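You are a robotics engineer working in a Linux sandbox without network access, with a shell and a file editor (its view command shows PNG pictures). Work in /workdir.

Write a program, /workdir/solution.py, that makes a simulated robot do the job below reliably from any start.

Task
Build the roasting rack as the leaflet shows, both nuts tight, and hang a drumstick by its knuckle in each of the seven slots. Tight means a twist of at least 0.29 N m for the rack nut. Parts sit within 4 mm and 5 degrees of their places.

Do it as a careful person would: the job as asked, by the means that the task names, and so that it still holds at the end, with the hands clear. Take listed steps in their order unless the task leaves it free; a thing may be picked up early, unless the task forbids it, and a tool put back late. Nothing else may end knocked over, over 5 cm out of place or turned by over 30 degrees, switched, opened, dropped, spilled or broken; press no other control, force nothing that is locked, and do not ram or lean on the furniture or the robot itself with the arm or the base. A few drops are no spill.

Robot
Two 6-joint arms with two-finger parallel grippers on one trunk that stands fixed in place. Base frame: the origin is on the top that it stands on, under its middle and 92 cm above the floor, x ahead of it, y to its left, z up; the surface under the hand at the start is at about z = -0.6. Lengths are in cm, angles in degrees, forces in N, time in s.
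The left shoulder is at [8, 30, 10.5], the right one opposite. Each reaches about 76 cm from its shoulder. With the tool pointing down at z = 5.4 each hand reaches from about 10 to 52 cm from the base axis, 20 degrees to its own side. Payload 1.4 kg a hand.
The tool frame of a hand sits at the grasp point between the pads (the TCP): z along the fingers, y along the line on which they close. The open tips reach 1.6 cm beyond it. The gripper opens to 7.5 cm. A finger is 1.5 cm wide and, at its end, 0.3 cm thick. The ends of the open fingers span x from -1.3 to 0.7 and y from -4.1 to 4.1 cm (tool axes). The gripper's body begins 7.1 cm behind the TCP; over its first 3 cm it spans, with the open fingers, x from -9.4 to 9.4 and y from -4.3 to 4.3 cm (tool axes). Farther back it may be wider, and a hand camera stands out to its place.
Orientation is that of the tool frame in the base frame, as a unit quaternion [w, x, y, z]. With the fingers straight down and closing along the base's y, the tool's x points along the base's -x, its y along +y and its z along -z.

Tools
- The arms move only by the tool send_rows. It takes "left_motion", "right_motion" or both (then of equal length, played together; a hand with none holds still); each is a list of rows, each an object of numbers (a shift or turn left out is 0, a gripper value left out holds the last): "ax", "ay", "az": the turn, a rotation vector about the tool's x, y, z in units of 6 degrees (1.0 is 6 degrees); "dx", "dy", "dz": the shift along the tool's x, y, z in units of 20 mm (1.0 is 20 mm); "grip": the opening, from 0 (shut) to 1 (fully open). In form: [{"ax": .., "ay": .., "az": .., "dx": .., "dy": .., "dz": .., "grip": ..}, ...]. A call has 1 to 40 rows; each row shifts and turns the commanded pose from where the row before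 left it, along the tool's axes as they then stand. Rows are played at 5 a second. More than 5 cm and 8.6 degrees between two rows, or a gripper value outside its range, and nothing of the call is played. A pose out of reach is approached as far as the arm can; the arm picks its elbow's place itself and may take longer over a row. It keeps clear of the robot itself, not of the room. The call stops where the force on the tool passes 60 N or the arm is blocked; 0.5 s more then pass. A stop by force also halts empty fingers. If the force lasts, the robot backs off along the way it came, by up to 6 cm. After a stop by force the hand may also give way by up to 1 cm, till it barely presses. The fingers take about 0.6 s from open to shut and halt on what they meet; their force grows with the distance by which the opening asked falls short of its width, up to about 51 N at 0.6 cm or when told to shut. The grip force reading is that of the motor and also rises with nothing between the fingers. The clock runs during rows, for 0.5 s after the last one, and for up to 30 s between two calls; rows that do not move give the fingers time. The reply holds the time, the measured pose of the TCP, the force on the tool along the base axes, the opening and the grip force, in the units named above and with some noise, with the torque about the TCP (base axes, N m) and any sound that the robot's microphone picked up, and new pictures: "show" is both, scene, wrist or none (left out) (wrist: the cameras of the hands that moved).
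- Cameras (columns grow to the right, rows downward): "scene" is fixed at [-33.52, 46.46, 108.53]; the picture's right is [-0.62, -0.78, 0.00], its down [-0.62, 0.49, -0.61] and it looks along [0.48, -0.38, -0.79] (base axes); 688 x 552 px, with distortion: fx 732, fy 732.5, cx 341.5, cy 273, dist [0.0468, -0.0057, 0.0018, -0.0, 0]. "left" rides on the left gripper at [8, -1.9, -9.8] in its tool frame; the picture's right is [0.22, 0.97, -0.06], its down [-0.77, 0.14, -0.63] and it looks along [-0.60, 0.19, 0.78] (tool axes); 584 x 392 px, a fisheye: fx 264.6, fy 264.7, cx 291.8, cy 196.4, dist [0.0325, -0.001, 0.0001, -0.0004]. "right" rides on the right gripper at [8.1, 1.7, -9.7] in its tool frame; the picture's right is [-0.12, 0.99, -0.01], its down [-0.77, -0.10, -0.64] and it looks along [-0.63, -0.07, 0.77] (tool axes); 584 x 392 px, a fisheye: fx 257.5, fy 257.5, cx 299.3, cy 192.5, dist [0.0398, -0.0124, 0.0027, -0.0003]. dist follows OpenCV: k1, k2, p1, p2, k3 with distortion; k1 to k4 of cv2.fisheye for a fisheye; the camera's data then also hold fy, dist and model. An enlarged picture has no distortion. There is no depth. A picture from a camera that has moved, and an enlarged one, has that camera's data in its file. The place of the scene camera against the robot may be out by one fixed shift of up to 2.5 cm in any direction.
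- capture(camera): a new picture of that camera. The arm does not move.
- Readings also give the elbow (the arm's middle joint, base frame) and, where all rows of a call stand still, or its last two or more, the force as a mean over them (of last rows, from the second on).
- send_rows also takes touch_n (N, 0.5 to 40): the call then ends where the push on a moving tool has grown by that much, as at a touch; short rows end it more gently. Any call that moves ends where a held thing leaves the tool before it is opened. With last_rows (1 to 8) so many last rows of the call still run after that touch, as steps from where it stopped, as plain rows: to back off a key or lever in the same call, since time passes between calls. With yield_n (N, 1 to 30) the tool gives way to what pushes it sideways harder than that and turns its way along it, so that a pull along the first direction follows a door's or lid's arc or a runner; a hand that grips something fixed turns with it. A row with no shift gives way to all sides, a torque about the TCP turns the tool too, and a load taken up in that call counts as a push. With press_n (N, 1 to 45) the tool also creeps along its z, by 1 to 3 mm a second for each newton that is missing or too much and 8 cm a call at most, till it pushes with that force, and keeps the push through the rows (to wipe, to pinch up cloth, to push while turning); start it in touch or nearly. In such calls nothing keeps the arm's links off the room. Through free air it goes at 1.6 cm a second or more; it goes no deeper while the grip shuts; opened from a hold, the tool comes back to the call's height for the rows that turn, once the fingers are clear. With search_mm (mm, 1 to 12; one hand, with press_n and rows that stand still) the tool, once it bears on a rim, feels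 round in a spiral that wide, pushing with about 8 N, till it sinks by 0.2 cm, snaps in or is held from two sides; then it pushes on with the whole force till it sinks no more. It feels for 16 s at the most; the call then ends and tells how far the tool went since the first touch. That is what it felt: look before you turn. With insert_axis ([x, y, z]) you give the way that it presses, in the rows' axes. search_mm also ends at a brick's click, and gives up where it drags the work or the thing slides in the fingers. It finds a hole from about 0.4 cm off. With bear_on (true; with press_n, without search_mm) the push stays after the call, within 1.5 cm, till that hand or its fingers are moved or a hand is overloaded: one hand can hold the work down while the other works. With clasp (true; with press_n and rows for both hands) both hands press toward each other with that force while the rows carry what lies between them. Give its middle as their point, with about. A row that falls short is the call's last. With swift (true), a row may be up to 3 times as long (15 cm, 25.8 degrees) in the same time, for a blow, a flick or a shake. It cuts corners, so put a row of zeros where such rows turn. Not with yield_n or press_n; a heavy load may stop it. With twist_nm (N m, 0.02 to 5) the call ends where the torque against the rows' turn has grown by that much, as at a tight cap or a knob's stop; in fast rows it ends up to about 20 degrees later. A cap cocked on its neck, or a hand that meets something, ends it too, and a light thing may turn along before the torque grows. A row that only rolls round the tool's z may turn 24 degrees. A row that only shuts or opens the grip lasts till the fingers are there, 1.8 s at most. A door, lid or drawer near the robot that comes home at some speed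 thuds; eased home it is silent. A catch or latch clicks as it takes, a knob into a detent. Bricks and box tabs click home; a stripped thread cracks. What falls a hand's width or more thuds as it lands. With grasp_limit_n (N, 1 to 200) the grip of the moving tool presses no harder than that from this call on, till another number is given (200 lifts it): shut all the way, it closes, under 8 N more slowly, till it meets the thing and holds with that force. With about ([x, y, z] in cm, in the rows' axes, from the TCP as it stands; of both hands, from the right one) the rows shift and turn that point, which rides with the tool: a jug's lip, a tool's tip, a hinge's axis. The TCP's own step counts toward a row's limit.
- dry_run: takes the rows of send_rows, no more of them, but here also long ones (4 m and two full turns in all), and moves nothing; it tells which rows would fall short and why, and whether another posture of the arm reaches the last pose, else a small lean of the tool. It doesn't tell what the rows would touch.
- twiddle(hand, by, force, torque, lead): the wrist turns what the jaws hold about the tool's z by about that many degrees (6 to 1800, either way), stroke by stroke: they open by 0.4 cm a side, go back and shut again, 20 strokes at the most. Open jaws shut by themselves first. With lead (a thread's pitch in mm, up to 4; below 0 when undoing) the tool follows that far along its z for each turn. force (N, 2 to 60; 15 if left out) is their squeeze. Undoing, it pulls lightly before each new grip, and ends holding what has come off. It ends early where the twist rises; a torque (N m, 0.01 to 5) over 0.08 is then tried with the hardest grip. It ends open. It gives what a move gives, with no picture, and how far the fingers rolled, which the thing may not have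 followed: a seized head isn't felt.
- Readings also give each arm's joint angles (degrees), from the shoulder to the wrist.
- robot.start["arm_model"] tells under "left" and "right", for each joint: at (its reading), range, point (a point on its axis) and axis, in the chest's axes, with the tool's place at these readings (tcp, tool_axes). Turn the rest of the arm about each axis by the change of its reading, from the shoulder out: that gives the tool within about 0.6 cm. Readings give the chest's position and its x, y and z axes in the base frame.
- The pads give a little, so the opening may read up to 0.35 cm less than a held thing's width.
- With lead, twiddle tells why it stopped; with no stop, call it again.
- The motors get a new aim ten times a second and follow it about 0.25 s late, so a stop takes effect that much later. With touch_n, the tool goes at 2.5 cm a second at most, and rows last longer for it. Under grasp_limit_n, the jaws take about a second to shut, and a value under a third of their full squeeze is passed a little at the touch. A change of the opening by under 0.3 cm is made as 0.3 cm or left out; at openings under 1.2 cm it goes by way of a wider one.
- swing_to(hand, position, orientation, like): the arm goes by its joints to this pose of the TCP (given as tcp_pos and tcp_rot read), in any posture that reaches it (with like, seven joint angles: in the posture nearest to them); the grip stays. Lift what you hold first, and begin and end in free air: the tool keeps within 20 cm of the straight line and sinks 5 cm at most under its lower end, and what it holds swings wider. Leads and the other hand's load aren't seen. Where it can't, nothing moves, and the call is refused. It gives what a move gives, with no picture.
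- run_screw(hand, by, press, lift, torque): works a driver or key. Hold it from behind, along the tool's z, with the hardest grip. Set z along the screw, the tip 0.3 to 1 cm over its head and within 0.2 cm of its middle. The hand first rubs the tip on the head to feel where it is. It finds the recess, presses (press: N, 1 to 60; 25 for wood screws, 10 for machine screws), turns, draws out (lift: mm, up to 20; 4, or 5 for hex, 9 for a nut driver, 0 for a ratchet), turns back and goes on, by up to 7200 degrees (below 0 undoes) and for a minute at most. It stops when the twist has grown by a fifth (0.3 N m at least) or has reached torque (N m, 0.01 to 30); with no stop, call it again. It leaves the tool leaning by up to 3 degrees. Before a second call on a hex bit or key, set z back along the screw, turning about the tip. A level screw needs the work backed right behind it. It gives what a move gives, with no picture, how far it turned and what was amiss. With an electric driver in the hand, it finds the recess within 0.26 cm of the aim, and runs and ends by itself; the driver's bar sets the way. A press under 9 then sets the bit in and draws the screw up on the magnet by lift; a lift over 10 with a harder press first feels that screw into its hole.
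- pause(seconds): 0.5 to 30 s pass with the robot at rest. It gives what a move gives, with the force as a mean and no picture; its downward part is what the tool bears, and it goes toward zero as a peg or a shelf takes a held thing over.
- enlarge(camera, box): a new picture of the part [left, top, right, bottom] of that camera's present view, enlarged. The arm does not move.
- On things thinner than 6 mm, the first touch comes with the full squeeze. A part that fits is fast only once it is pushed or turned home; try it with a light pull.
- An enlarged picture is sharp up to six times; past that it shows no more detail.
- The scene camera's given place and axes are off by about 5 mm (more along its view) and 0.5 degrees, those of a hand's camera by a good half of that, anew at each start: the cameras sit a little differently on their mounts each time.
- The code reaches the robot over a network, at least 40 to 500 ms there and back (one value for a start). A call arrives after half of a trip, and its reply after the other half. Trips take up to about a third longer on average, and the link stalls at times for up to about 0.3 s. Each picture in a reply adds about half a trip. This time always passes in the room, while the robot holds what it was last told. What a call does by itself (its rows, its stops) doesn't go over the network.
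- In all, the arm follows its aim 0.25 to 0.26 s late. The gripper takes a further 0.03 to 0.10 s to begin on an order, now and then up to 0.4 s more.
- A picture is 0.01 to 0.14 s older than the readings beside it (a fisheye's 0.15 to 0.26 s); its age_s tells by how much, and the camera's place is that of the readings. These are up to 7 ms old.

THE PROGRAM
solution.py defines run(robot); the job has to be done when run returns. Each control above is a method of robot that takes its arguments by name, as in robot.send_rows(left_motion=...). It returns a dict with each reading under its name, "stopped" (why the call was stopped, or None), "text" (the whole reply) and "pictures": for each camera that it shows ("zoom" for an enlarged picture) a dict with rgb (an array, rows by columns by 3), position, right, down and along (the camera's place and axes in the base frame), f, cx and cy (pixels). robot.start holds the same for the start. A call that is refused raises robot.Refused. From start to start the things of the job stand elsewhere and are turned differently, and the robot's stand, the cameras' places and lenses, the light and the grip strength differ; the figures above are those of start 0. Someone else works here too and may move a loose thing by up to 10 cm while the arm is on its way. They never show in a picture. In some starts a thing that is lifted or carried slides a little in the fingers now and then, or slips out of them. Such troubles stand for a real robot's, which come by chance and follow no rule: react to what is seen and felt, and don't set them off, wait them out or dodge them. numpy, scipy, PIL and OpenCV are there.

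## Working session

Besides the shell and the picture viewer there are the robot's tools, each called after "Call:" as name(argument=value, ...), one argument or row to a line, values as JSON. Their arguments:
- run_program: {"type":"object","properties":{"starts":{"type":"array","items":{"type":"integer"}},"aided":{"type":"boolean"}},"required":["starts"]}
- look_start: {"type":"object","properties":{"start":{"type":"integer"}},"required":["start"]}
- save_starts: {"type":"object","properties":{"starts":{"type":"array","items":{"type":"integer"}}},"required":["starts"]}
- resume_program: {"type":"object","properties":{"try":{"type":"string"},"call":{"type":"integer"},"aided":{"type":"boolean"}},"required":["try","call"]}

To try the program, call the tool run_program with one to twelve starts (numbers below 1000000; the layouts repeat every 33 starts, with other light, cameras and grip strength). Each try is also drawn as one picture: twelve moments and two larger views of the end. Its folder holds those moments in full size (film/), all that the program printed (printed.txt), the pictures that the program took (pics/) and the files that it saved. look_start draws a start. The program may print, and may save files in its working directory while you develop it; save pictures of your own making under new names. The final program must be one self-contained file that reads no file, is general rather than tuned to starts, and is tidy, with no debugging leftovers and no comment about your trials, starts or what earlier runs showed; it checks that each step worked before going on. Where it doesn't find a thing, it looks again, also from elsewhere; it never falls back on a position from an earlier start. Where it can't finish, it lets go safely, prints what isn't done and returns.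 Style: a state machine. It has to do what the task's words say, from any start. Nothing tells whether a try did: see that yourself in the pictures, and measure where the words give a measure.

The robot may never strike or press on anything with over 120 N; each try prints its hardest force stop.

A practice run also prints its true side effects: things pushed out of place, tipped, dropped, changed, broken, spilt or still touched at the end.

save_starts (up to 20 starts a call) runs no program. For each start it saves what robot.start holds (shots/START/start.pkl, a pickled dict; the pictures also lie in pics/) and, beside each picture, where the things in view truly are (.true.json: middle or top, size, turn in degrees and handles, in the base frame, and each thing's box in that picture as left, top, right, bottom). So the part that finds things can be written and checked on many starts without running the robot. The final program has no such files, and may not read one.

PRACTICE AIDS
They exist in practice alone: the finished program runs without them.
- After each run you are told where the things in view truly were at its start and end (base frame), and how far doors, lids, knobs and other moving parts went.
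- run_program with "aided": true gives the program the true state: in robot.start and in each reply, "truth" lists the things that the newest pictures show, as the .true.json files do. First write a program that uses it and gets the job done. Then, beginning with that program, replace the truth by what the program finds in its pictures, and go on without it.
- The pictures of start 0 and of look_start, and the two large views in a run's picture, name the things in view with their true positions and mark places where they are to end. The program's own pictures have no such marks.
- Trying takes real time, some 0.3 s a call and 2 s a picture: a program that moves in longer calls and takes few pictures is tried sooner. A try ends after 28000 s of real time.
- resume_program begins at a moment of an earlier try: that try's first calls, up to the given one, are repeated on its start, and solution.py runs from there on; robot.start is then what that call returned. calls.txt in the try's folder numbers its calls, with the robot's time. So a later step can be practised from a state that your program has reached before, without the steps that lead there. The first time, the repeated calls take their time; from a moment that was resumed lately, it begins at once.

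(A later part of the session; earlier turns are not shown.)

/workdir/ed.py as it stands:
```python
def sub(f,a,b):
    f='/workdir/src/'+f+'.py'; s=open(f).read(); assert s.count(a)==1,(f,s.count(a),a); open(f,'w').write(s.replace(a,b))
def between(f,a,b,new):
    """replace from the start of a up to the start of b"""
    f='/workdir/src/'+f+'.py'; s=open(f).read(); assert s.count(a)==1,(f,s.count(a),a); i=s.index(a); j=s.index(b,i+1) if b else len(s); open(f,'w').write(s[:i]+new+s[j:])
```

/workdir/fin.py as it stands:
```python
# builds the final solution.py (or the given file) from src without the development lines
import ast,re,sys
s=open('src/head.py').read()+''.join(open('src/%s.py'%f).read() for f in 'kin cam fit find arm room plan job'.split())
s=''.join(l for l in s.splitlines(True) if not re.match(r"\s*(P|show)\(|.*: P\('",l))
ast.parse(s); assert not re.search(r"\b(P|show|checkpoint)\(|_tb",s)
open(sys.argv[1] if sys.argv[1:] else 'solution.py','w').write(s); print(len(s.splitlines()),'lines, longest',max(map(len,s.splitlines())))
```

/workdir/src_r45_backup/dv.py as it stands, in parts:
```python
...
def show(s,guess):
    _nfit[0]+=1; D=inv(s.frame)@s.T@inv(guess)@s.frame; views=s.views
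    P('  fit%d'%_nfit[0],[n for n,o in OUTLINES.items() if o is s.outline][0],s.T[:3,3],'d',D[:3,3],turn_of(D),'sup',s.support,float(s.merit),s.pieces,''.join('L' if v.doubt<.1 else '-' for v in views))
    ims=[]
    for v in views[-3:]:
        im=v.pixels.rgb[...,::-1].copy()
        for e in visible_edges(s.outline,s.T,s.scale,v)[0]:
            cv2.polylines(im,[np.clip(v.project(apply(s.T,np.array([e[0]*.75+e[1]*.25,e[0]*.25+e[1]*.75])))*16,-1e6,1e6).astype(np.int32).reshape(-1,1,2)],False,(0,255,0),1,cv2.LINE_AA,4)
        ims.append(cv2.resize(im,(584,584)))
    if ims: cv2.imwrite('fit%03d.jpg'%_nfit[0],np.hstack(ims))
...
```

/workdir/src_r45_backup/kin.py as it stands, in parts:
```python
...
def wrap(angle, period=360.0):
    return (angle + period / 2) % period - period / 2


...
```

View /tmp/m.png

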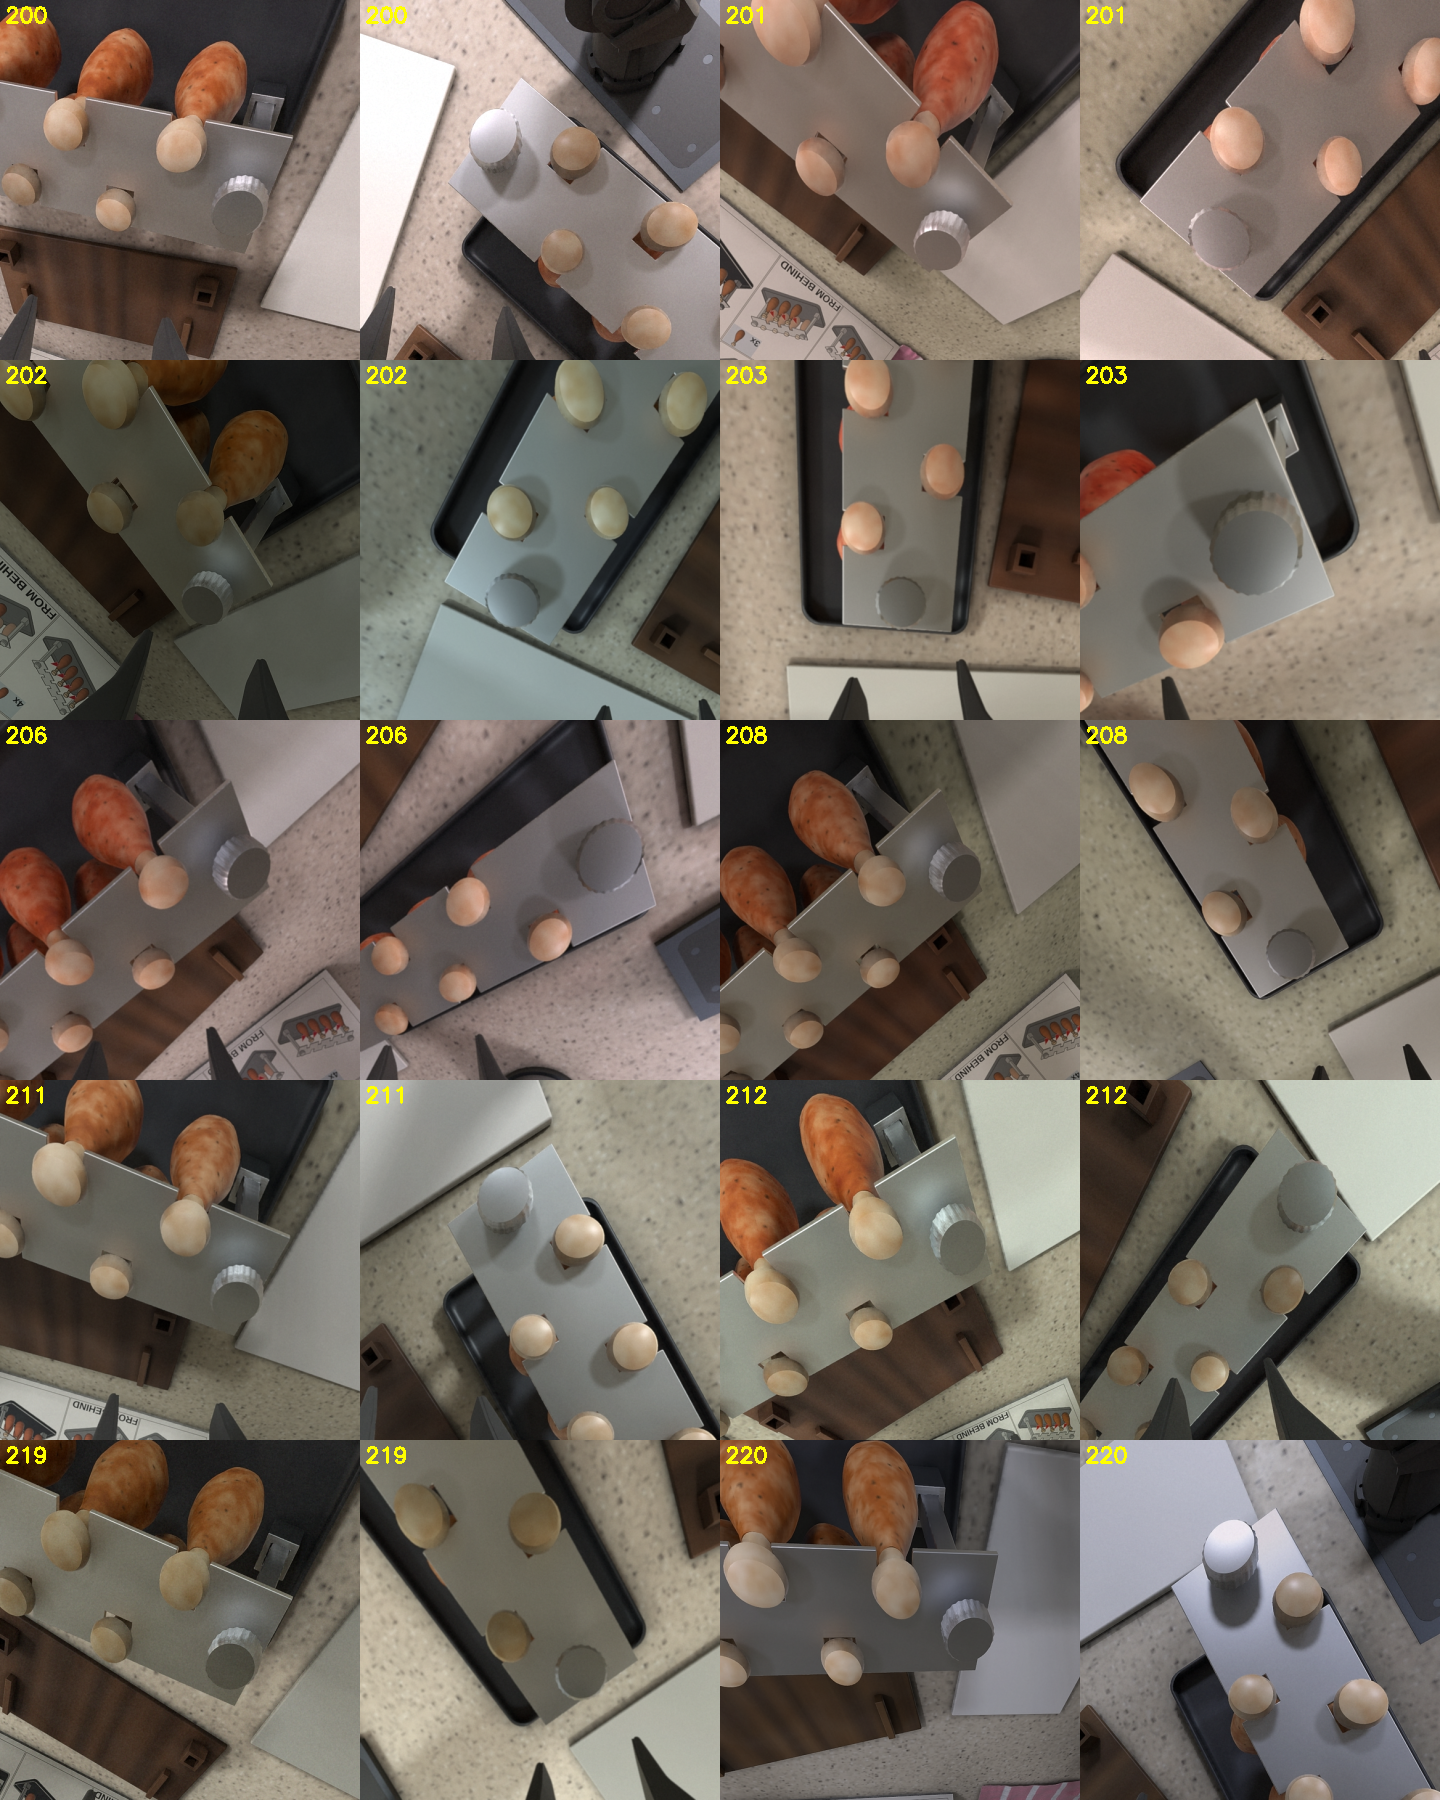

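```bash
cd /workdir; grep -n -A6 "def tight" solution.py; grep -n "TWIST" solution.py; head -c 1500 runs/045_start203/calls.txt; echo; sed -n 400,406p runs/045_start203/calls.txt | cut -c1-400; for n in 200 201 202 203 206 208 211 212 219 220; do echo $n $(grep -ciE "thud|left the tool|crack|blocked" runs/045_start$n/calls.txt); done; cmp solution.py runs/045_start203/solution.py && echo same
python - <<'E'
import glob,os,cv2,numpy as np
fs=sorted(glob.glob('/workdir/runs/045_start203/pics/*_zoom.png'),key=lambda f:int(os.path.basename(f).split('_')[0]))
rows=[]
for f in fs[-16:-4]:
    im=cv2.resize(cv2.imread(f),(400,400),interpolation=cv2.INTER_AREA); cv2.putText(im,os.path.basename(f)[:4],(5,22),0,.7,(0,255,255),2); rows.append(im)
cv2.imwrite('/tmp/m.png',np.vstack([np.hstack(rows[i:i+4]) for i in range(0,12,4)]))
E
```

```text
1089:    def tight(self):
1090-        """Whether a nut has taken enough twist; the more strokes have slipped on it, the less reserve is asked."""
1091-        return max(self.twists, default=0) > np.interp(len(self.twists), (1, 7), (TWIST_AIM, TWIST_NEEDED))
1092-
1093-    def at(self, *point):
1094-        """The frame at a point of the part, given in nominal sizes."""
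1095-        return self.T @ pose(p=np.array(point) * self.scale)
1075:TWIST_NEEDED, TWIST_AIM, TOLERANCE = 0.29, 0.4, 0.4
1091:        return max(self.twists, default=0) > np.interp(len(self.twists), (1, 7), (TWIST_AIM, TWIST_NEEDED))
2190:            if steady[-1] > TWIST_AIM or steady.max() > 0.2 and slipping:
1 1.2 s send_rows
2 3.9 s send_rows
3 4.7 s send_rows
4 6.3 s send_rows
5 9.0 s send_rows
6 10.3 s send_rows
7 11.9 s send_rows
8 13.2 s send_rows
9 13.3 s enlarge
10 16.9 s send_rows
11 17.0 s enlarge
12 23.1 s send_rows
13 23.3 s enlarge
14 28.2 s send_rows
15 28.3 s enlarge
16 32.5 s send_rows
17 32.7 s enlarge
18 38.4 s send_rows
19 38.5 s enlarge
20 42.5 s send_rows
21 42.6 s enlarge
22 45.1 s send_rows
23 45.3 s enlarge
24 49.5 s send_rows
25 49.7 s enlarge
26 56.8 s send_rows
27 57.0 s enlarge
28 62.1 s send_rows
29 63.4 s send_rows
30 63.5 s enlarge
31 67.1 s send_rows
32 67.2 s enlarge
33 73.4 s send_rows
34 73.6 s enlarge
35 78.5 s send_rows
36 78.6 s enlarge
37 82.7 s send_rows
38 82.9 s enlarge
39 88.6 s send_rows
40 88.7 s enlarge
41 92.7 s send_rows
42 92.8 s enlarge
43 95.3 s send_rows
44 95.5 s enlarge
45 99.6 s send_rows
46 99.7 s enlarge
47 106.9 s send_rows
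48 107.0 s enlarge
49 112.2 s send_rows
50 145.0 s send_rows
51 150.1 s send_rows
52 150.2 s enlarge
53 150.5 s enlarge
54 156.3 s send_rows
55 159.4 s send_rows
56 159.5 s enlarge
57 159.8 s enlarge
58 180.0 s send_rows
59 183.7 s send_rows
60 183.8 s enlarge
61 184.1 s enlarge
62 186.8 s send_rows
63 187.7 s send_rows
64 188.5 s send_rows
65 189.4 s send_rows
66 190.6 s send_rows
67 192.7 s send_rows
68 194.9 s send_rows
69 195.1 s enlarge
70 195.4 s enlarge
71 196.8 s send_rows
72 197.0 s enlarge
73 197.2 s enlarge
74 200.1 s send_rows
75 200.9 s send_rows
76 201.2 s enlarge
77 201.4 s enlarge
78 203.
400 681.9 s enlarge
401 682.1 s enlarge
402 685.2 s send_rows
403 686.1 s send_rows
404 687.0 s send_rows
405 687.8 s send_rows
406 688.7 s send_rows
200 0
201 0
202 0
203 0
206 0
208 0
211 0
212 0
219 0
220 0
same
```

View /tmp/m.png

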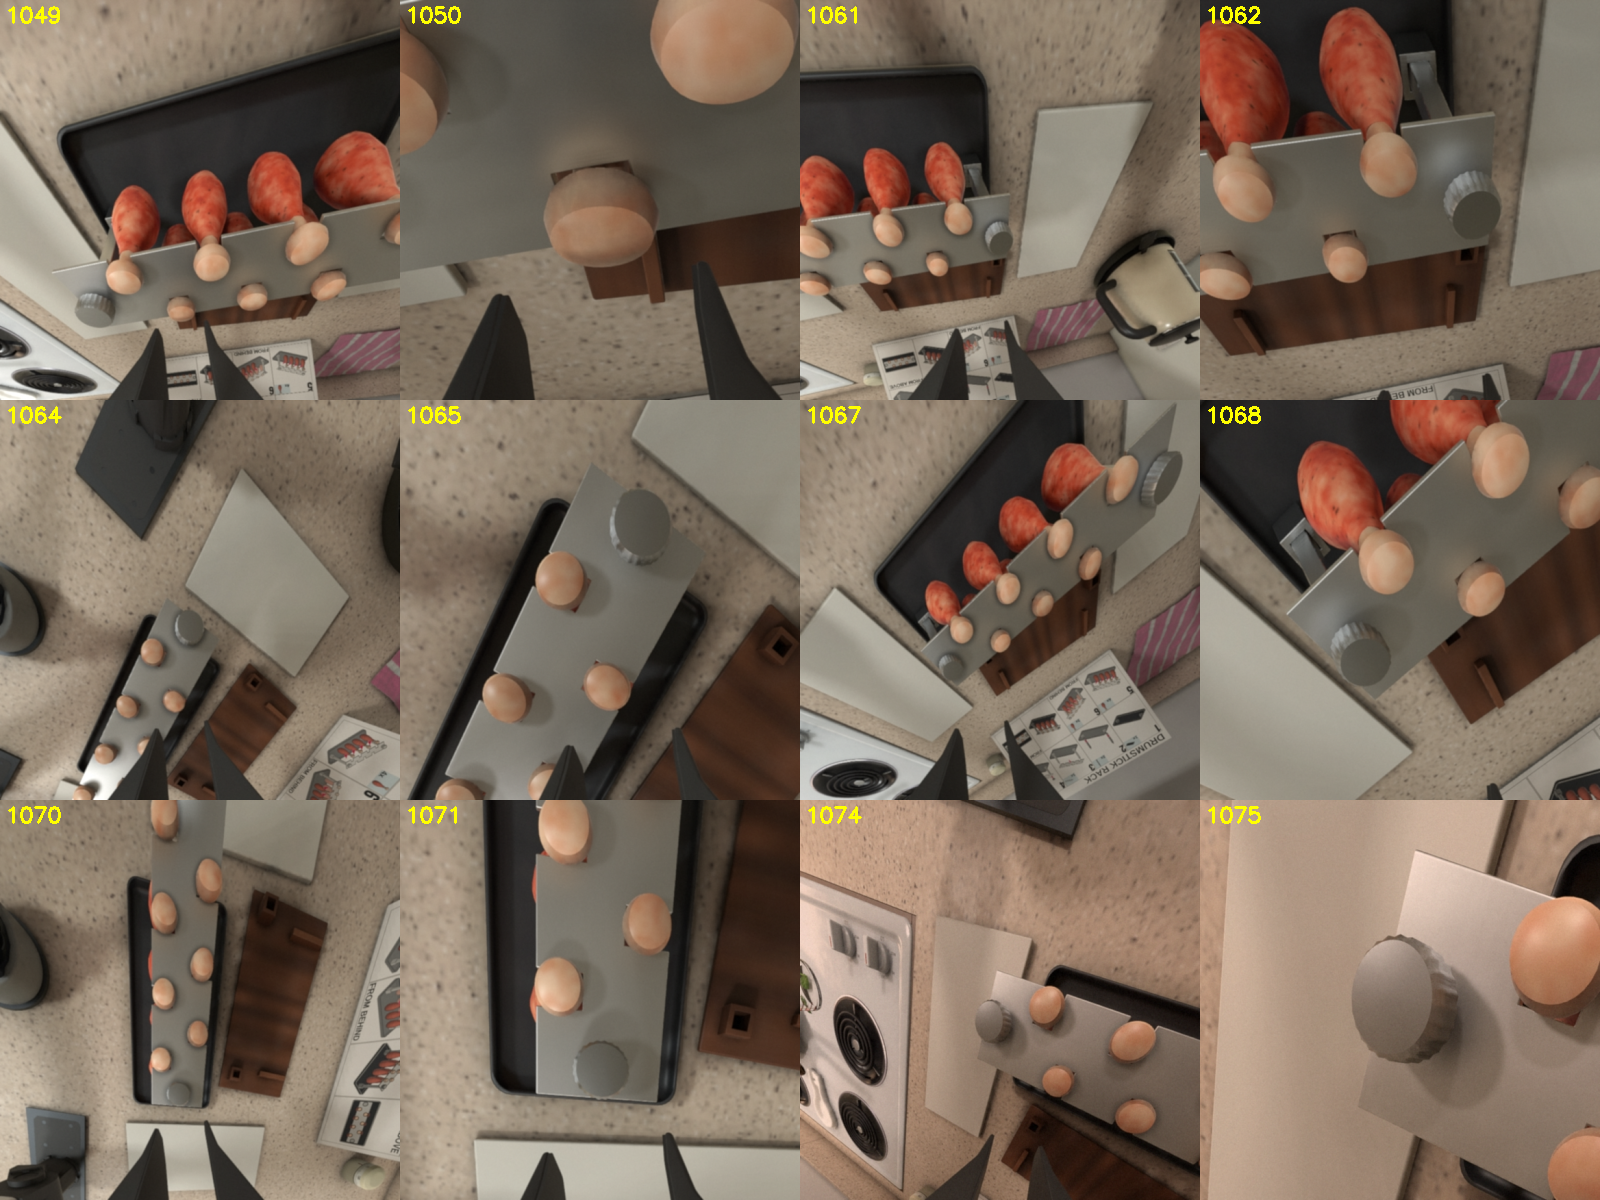

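```bash
cd /workdir && python - <<'E'
import ast,re,collections
s=open('solution.py').read(); t=ast.parse(s)
words=collections.Counter(re.findall(r"[A-Za-z_]\w*",s))
for n in ast.walk(t):
    if isinstance(n,(ast.FunctionDef,ast.ClassDef)) and words[n.name]<2: print('unused def',n.name)
    if isinstance(n,(ast.Import,ast.ImportFrom)):
        for a in n.names:
            if words[a.asname or a.name]<2: print('unused import',a.name)
loads=collections.Counter(n.id for n in ast.walk(t) if isinstance(n,ast.Name) and isinstance(n.ctx,ast.Load))
for n in t.body:
    if isinstance(n,ast.Assign):
        for m in ast.walk(n):
            if isinstance(m,ast.Name) and isinstance(m.ctx,ast.Store) and not loads[m.id]: print('unused const',m.id)
for f in ast.walk(t):
    if isinstance(f,ast.FunctionDef):
        st={n.id for n in ast.walk(f) if isinstance(n,ast.Name) and isinstance(n.ctx,ast.Store)}|{a.arg for a in f.args.args}
        ld={n.id for n in ast.walk(f) if isinstance(n,ast.Name) and isinstance(n.ctx,ast.Load)}
        if st-ld-{'_','self'}: print('unused local',f.name,st-ld-{'_','self'})
al={n.attr for n in ast.walk(t) if isinstance(n,ast.Attribute) and isinstance(n.ctx,ast.Load)}
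print('unused attrs',{n.attr for n in ast.walk(t) if isinstance(n,ast.Attribute) and isinstance(n.ctx,ast.Store)}-al)
E
grep -nE "open\(|imwrite|truth|pickle|print\(|TODO|debug|sleep" solution.py; grep -n "^import\|^from" solution.py; echo; grep -nE "^\s*#" solution.py | cut -c1-170; echo; grep -c "the tray is not where" runs/04[12]_*/printed.txt | grep -v ":0"; grep -c "nut is not where" runs/04[12]_*/printed.txt | grep -v ":0"; cut -d' ' -f4- runs/045_*/calls.txt | sort | uniq -c | sort -rn | head
```

```text
unused def wrap
unused attrs {'pieces'}
1843:                print(f"{state}: {trouble}")
2451:        print("Not done: " + ", ".join(left) if left else "Done: the rack is built and loaded.")
12:import collections
13:import contextlib
14:import copy
15:import functools
16:import math
18:import cv2
19:import numpy as np
20:from scipy import linalg, ndimage, optimize, spatial
21:from scipy.spatial.transform import Rotation

23:# ---------------------------------------------------------------- geometry
84:# -------------------------------------------------------------- kinematics
144:# ----------------------------------------------------------------- pictures
284:# -------------------------------------------------------------- calibration
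287:# An arm's errors: six joint offsets, four sags under weight, two plays, the camera's turn and shift on its mount,
288:# and the shift of the arm's foot against the counter, whose top is the plane z = 0 of all that follows.
437:            # A misfit counts relative to the cameras' height, or shrinking the whole scene would lessen it.
472:# ------------------------------------------------------------------- shapes
473:# Nominal sizes; all parts share one scale, which is measured. Origins: the middle of the tray's, a post's and a
474:# nut's bottom, of the rail's top, and of the underside of a drumstick's knuckle. In the finished rack z is up.
486:# How a part's colour differs from what lies beside it, where that is known.
667:# ---------------------------------------------------------------- searching
669:# The ways in which a part may rest, and how far it may be from them.
826:# --------------------------------------------------------------------- arms
1060:# ----------------------------------------------------------------- the room
1064:# Rounded boxes that cover each part: centre, half sizes, rounding.
1292:# ------------------------------------------------------------------- grasps
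1563:# ----------------------------------------------------------------- handling
1567:# How far a part may be from where it is thought to be: as it lies, in the fingers, and in the rack.
1816:# ------------------------------------------------------------------ the job
1817:# Angles of the right arm from which its camera looks over the counter; the left arm mirrors them.
1848:    # Finding the parts
2025:    # Building the rack
2223:    # Hanging the drumsticks
2244:        # Fingertips that brush the rail shake the hanging drumsticks out of their slots, so they stay above it.
2275:                # With the camera on the rail's side, the meat shows only from higher up and farther out.
2345:    # Checking, recovering and ending

runs/041_start150/printed.txt:1
runs/041_start151/printed.txt:1
runs/041_start152/printed.txt:1
runs/042_start165/printed.txt:1
runs/042_start171/printed.txt:1
runs/042_start174/printed.txt:1
runs/042_start176/printed.txt:1
   7396 send_rows
   3353 enlarge
```

```bash
cd /workdir && for f in $(grep -l "lay_rail the tray is not where" runs/03[789]_*/out.txt runs/04[012]_*/out.txt); do echo $f; grep -B4 -A8 "lay_rail the tray is not where" $f | grep -E "frame|TROUBLE|STATE" | cut -c1-150; done | head -70
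```

```text
runs/039_start107/out.txt
[149]   fit15 frame [21.85 -7.32 -0.  ] d [-0.    0.01  0.  ] [ 0.    0.   -0.08] sup 0.77 0.43 464 LL
[156]   fit16 frame [21.55 -7.6   0.01] d [-0.31 -0.29  0.01] [ 0.   -0.   -0.21] sup 0.53 0.29 440 --
[156] TROUBLE lay_rail the tray is not where it was
[156] STATE recover
[158] STATE check
[171] STATE lay_rail
[175]   fit21 frame [21.58 -7.64 -0.  ] d [-0.28 -0.31  0.  ] [-0. -0.  0.] sup 0.46 0.27 431 --
[175] TROUBLE lay_rail the tray is not where it was
[175] STATE recover
[182] STATE check
runs/039_start135/out.txt
[170]   fit18 frame [22.31 -5.41  0.11] d [-0.09 -0.27  0.11] [-0.    0.    0.93] sup 0.62 0.34 334 --
[177]   fit19 frame [22.36 -5.45  0.13] d [ 0.05 -0.04  0.01] [-0.   0.   0.4] sup 0.58 0.31 293 --
[177] TROUBLE lay_rail the tray is not where it was
[177] STATE recover
[179] STATE check
runs/041_start150/out.txt
[164]   fit17 frame [19.12 -3.61 -0.  ] d [-0.06 -0.02 -0.  ] [ 0.    0.   -0.44] sup 0.58 0.32 362 LL
[164] TROUBLE lay_rail the tray is not where it was
[164] STATE recover
[165] STATE check
```

```bash
cd /workdir && grep -n -B2 -A4 "def wrap" src/kin.py; grep -n "pieces" src/fit.py src/dv.py | cut -c1-140; grep -n "wrap(" src/*.py *.py | cut -c1-80 | head; for f in $(grep -l "fit_nut the nut is not where" runs/03[789]_*/out.txt runs/04[012]_*/out.txt); do echo $f; grep -B4 -A6 "fit_nut the nut is not where" $f | cut -c1-130 | grep -v time; done | head -90
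```

```text
51-
52-
53:def wrap(angle, period=360.0):
54-    return (angle + period / 2) % period - period / 2
55-
56-
57-def heading(v):
src/fit.py:22:    """Rows of short edge pieces: both ends, the faces' normals right and left, whether it is a crease, its cue."""
src/fit.py:83:    """The pieces of an outline that show from a point: their ends, in the part's frame like the point, and their cues."""
src/fit.py:116:        self.T, self.scale, self.support, self.merit, self.pieces = guess, scale, 0.0, -1.0, 0
src/fit.py:185:            self.support, self.pieces = float((agreement > 0.2).mean()), len(agreement)
src/dv.py:8:    P('  fit%d'%_nfit[0],[n for n,o in OUTLINES.items() if o is s.outline][0],s.T[:3,3],'d',D[:3,3],turn_of(D),'sup',s.support,f
src/e12.py:10:        def rep(y): N=a.tool()@inv(G); P('   turn',y,'yaw %.1f'%wr
src/kin.py:53:def wrap(angle, period=360.0):
solution.py:64:def wrap(angle, period=360.0):
runs/038_start127/out.txt
[458] STATE fit_nut
[458] fetch nut [38.27 -6.47  0.81] left 2.28 z [ 0.07 -0.25 -0.97]
[462]   fit49 nut [38.13 -6.56  0.81] d [-0.14 -0.09 -0.  ] [ 0. -0. -0.] sup 0.20 0.10 41 L
[462] TROUBLE fit_nut the nut is not where it was
[462] STATE recover
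[462] STATE choose
[462] STATE search
[472] cand nut [46.36 -0.62  0.82] [-0.  0.  1.] 0.60 0.88 0.60
[472] cand nut [ 40.35 -12.45  -0.29] [0. 0. 1.] 0.29 0.49 0.29
runs/038_start136/out.txt
[421] STATE fit_nut
[421] stroke -140 -310 0.26 [ 0.34  0.   -0.94 -7.89  0.    1.74]
[426]   fit47 nut [ 24.06 -15.41  13.98] d [ 0.08 -0.04  0.04] [-0.  0. -0.] sup 0.49 0.27 84 LL
[426] TROUBLE fit_nut the nut is not where it was
[426] STATE recover
[426] STATE check
[439]   fit48 rail [25.19 -3.54 13.88] d [-0.    0.01 -0.01] [-0.02 -0.21 -0.  ] sup 0.91 0.61 826 LLLLLLLL
[439]   fit49 nut [ 23.98 -15.37  13.95] d [-0.    0.    0.01] [ 0.  0. -0.] sup 0.77 0.40 208 LLLLL
[439] seen nut 12.10 [12.15  0.15  0.02]
runs/039_start110/out.txt
[551] STATE fit_nut
[551] stroke -250 -410 0.26 [-0.3   0.17 -0.94  8.16 -0.4   1.74]
[556]   fit65 nut [23.55 -0.93 14.72] d [-0.   -0.32  0.07] [ 0.  0. -0.] sup 0.52 0.26 82 LL
[556] TROUBLE fit_nut the nut is not where it was
[556] STATE recover
[556] STATE check
[570]   fit66 rail [ 22.85 -13.12  14.64] d [ 0.01 -0.04  0.  ] [ 0.08 -0.49  0.  ] sup 0.94 0.66 760 LLLLLLLL
[570]   fit67 nut [ 22.33 -25.66  14.7 ] d [ 0.01  0.09 -0.02] [ 0. -0.  0.] sup 0.82 0.41 199 LLLLL
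[570] seen nut 12.10 [12.17  0.13  0.04]
runs/041_start151/out.txt
[467] STATE fit_nut
[467] fetch nut [42.17 -1.74  0.8 ] left 2.35 z [ 0.07 -0.25 -0.97]
[471]   fit51 nut [40.21 -3.14  0.87] d [-1.96 -1.4   0.07] [0. 0. 0.] sup 0.15 0.11 40 L
[471] TROUBLE fit_nut the nut is not where it was
[471] STATE recover
[471] STATE choose
[471] STATE search
[481] cand nut [46.26 -7.32  0.77] [-0.  0.  1.] 0.65 0.92 0.65
[481] cand nut [ 42.47 -16.21   0.93] [-0. -0.  1.] 0.28 0.46 0.28
runs/041_start152/out.txt
[478] wrench 5.50 [ 0.05  0.   -0.01  0.03  0.01  0.    0.02  0.  ] 0.06 2.43 [-1.6  1.   4.2] right [0.0, 0.1, 5.8]
[483]   fit54 nut [22.39  3.36 14.25] d [ 0.06 -0.03  0.05] [-0.  0.  0.] sup 0.80 0.48 80 LL
[493] wrench 6.00 [ 0.    0.01  0.04 -0.01 -0.03  0.01  0.02 -0.02] 0.06 2.43 [-1.2 -0.4  4.5] right [-0.3, -0.6, 7.1]
[498]   fit55 nut [22.45  3.36 14.23] d [ 0.06 -0.    0.07] [-0. -0. -0.] sup 0.57 0.33 80 LL
[498] TROUBLE fit_nut the nut is not where it was
[498] STATE recover
[500] STATE check
[513]   fit56 rail [24.12 -8.65 14.13] d [-0.02  0.03  0.02] [ 0.27 -0.46  0.49] sup 0.92 0.62 833 LLLLLLLL
[513]   fit57 nut [ 25.72 -20.46  14.19] d [ 0.03 -0.08 -0.02] [ 0.  0. -0.] sup 0.74 0.37 185 LLLLL
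[513] seen nut 12.10 [12.01  0.    0.07]
runs/042_start165/out.txt
[425] STATE fit_nut
[425] stroke -120 -310 0.26 [ 0.34  0.   -0.94 -7.88  0.    1.74]
[430]   fit44 nut [20.51 -8.07 13.98] d [ 0.08 -0.09  0.04] [ 0.  0. -0.] sup 0.56 0.26 84 LL
[430] TROUBLE fit_nut the nut is not where it was 
[430] STATE recover
[430] STATE check
[442]   fit45 rail [19.74  3.84 13.87] d [-0.01 -0.02 -0.  ] [ 0.19 -0.19  0.05] sup 0.88 0.59 884 LLLLLLLL
[442]   fit46 nut [20.45 -8.   13.91] d [ 0.01 -0.01 -0.02] [0. 0. 0.] sup 0.76 0.41 209 LLLLL
[442] seen nut 12.10 [12.13  0.13  0.05]
runs/042_start171/out.txt
[449] STATE fit_nut
[449] stroke -160 -340 0.26 [ 0.64  0.   -0.77 -8.52  0.    1.68]
[454]   fit47 nut [ 26.09 -20.16  13.63] d [ 0.01 -0.19  0.04] [ 0. -0.  0.] sup 0.57 0.29 84 LL
[454] TROUBLE fit_nut the nut is not where it was 
[454] STATE recover
[454] STATE check
[468]   fit48 rail [24.09 -8.76 13.54] d [ 0.   -0.03  0.  ] [ 0.15 -0.08  0.01] sup 0.90 0.57 719 LLLLLLLL
[468]   fit49 nut [ 26.08 -20.04  13.67] d [-0.   -0.04  0.08] [-0.  0. -0.] sup 0.75 0.37 164 LLLLL
[468] seen nut 12.10 [12.01  0.12  0.14]
runs/042_start174/out.txt
[197] pushed [ 0.32  0.05 -0.39] [ 0.7 -0.3  4.4]
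[205] braced [-0.06  0.21 -0.19] [ 1.3 -0.7  3.2]
[206] SOUND 0.0, 1.0, 0.0], [0.0, 0.0, 1.0]] | heard: thud
[209]   fit24 nut [ 22.67 -28.68  15.76] d [ 0.02 -1.22  0.33] [ 0. -0.  0.] sup 0.30 0.17 70 LL
[209] TROUBLE fit_nut the nut is not where it was 
[209] STATE recover
[211] STATE check
[226]   fit25 rail [ 19.8  -15.03  14.84] d [0.06 0.   0.  ] [ 0.2  -0.29 -0.16] sup 0.92 0.65 844 LLLLLLLL
[226]   fit26 nut [ 22.58 -29.01  15.91] d [-0.09 -1.54  0.48] [ 0.  0. -0.] sup 0.33 0.22 208 LLLLL
[236]   fit27 nut [ 23.05 -27.71  15.36] d [ 0.37 -0.24 -0.07] [-0.  0.  0.] sup 0.11 0.07 208 LLLLL
runs/042_start176/out.txt
[377] STATE fit_nut
[377] fetch nut [ 34.71 -11.54   0.82] left 2.19 z [-0.09 -0.33 -0.94]
[381]   fit43 nut [ 33.08 -11.96   0.77] d [-1.63 -0.42 -0.05] [ 0. -0. -0.] sup 0.21 0.10 39 L
[381] TROUBLE fit_nut the nut is not where it was 
[381] STATE recover
[381] STATE choose
[381] STATE search
```

```bash
cd /workdir && cat > /tmp/e.py <<'E'
import sys; sys.path.insert(0,'/workdir')
from ed import *
sub('kin','''def wrap(angle, period=360.0):
    return (angle + period / 2) % period - period / 2


''','')
sub('fit','self.T, self.scale, self.support, self.merit, self.pieces = guess, scale, 0.0, -1.0, 0','self.T, self.scale, self.support, self.merit = guess, scale, 0.0, -1.0')
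sub('fit','self.support, self.pieces = float((agreement > 0.2).mean()), len(agreement)','self.support = float((agreement > 0.2).mean())')
sub('dv','s.pieces,','0,')
E
grep -q "def wrap" src/kin.py && python /tmp/e.py; python fin.py && python -c "exec(open('solution.py').read()); print('ok')"; diff solution.py runs/045_start203/solution.py
```

```text
2451 lines, longest 151
ok
63a64,67
> def wrap(angle, period=360.0):
>     return (angle + period / 2) % period - period / 2
> 
> 
581c585
<         self.T, self.scale, self.support, self.merit = guess, scale, 0.0, -1.0
---
>         self.T, self.scale, self.support, self.merit, self.pieces = guess, scale, 0.0, -1.0, 0
650c654
<             self.support = float((agreement > 0.2).mean())
---
>             self.support, self.pieces = float((agreement > 0.2).mean()), len(agreement)
```

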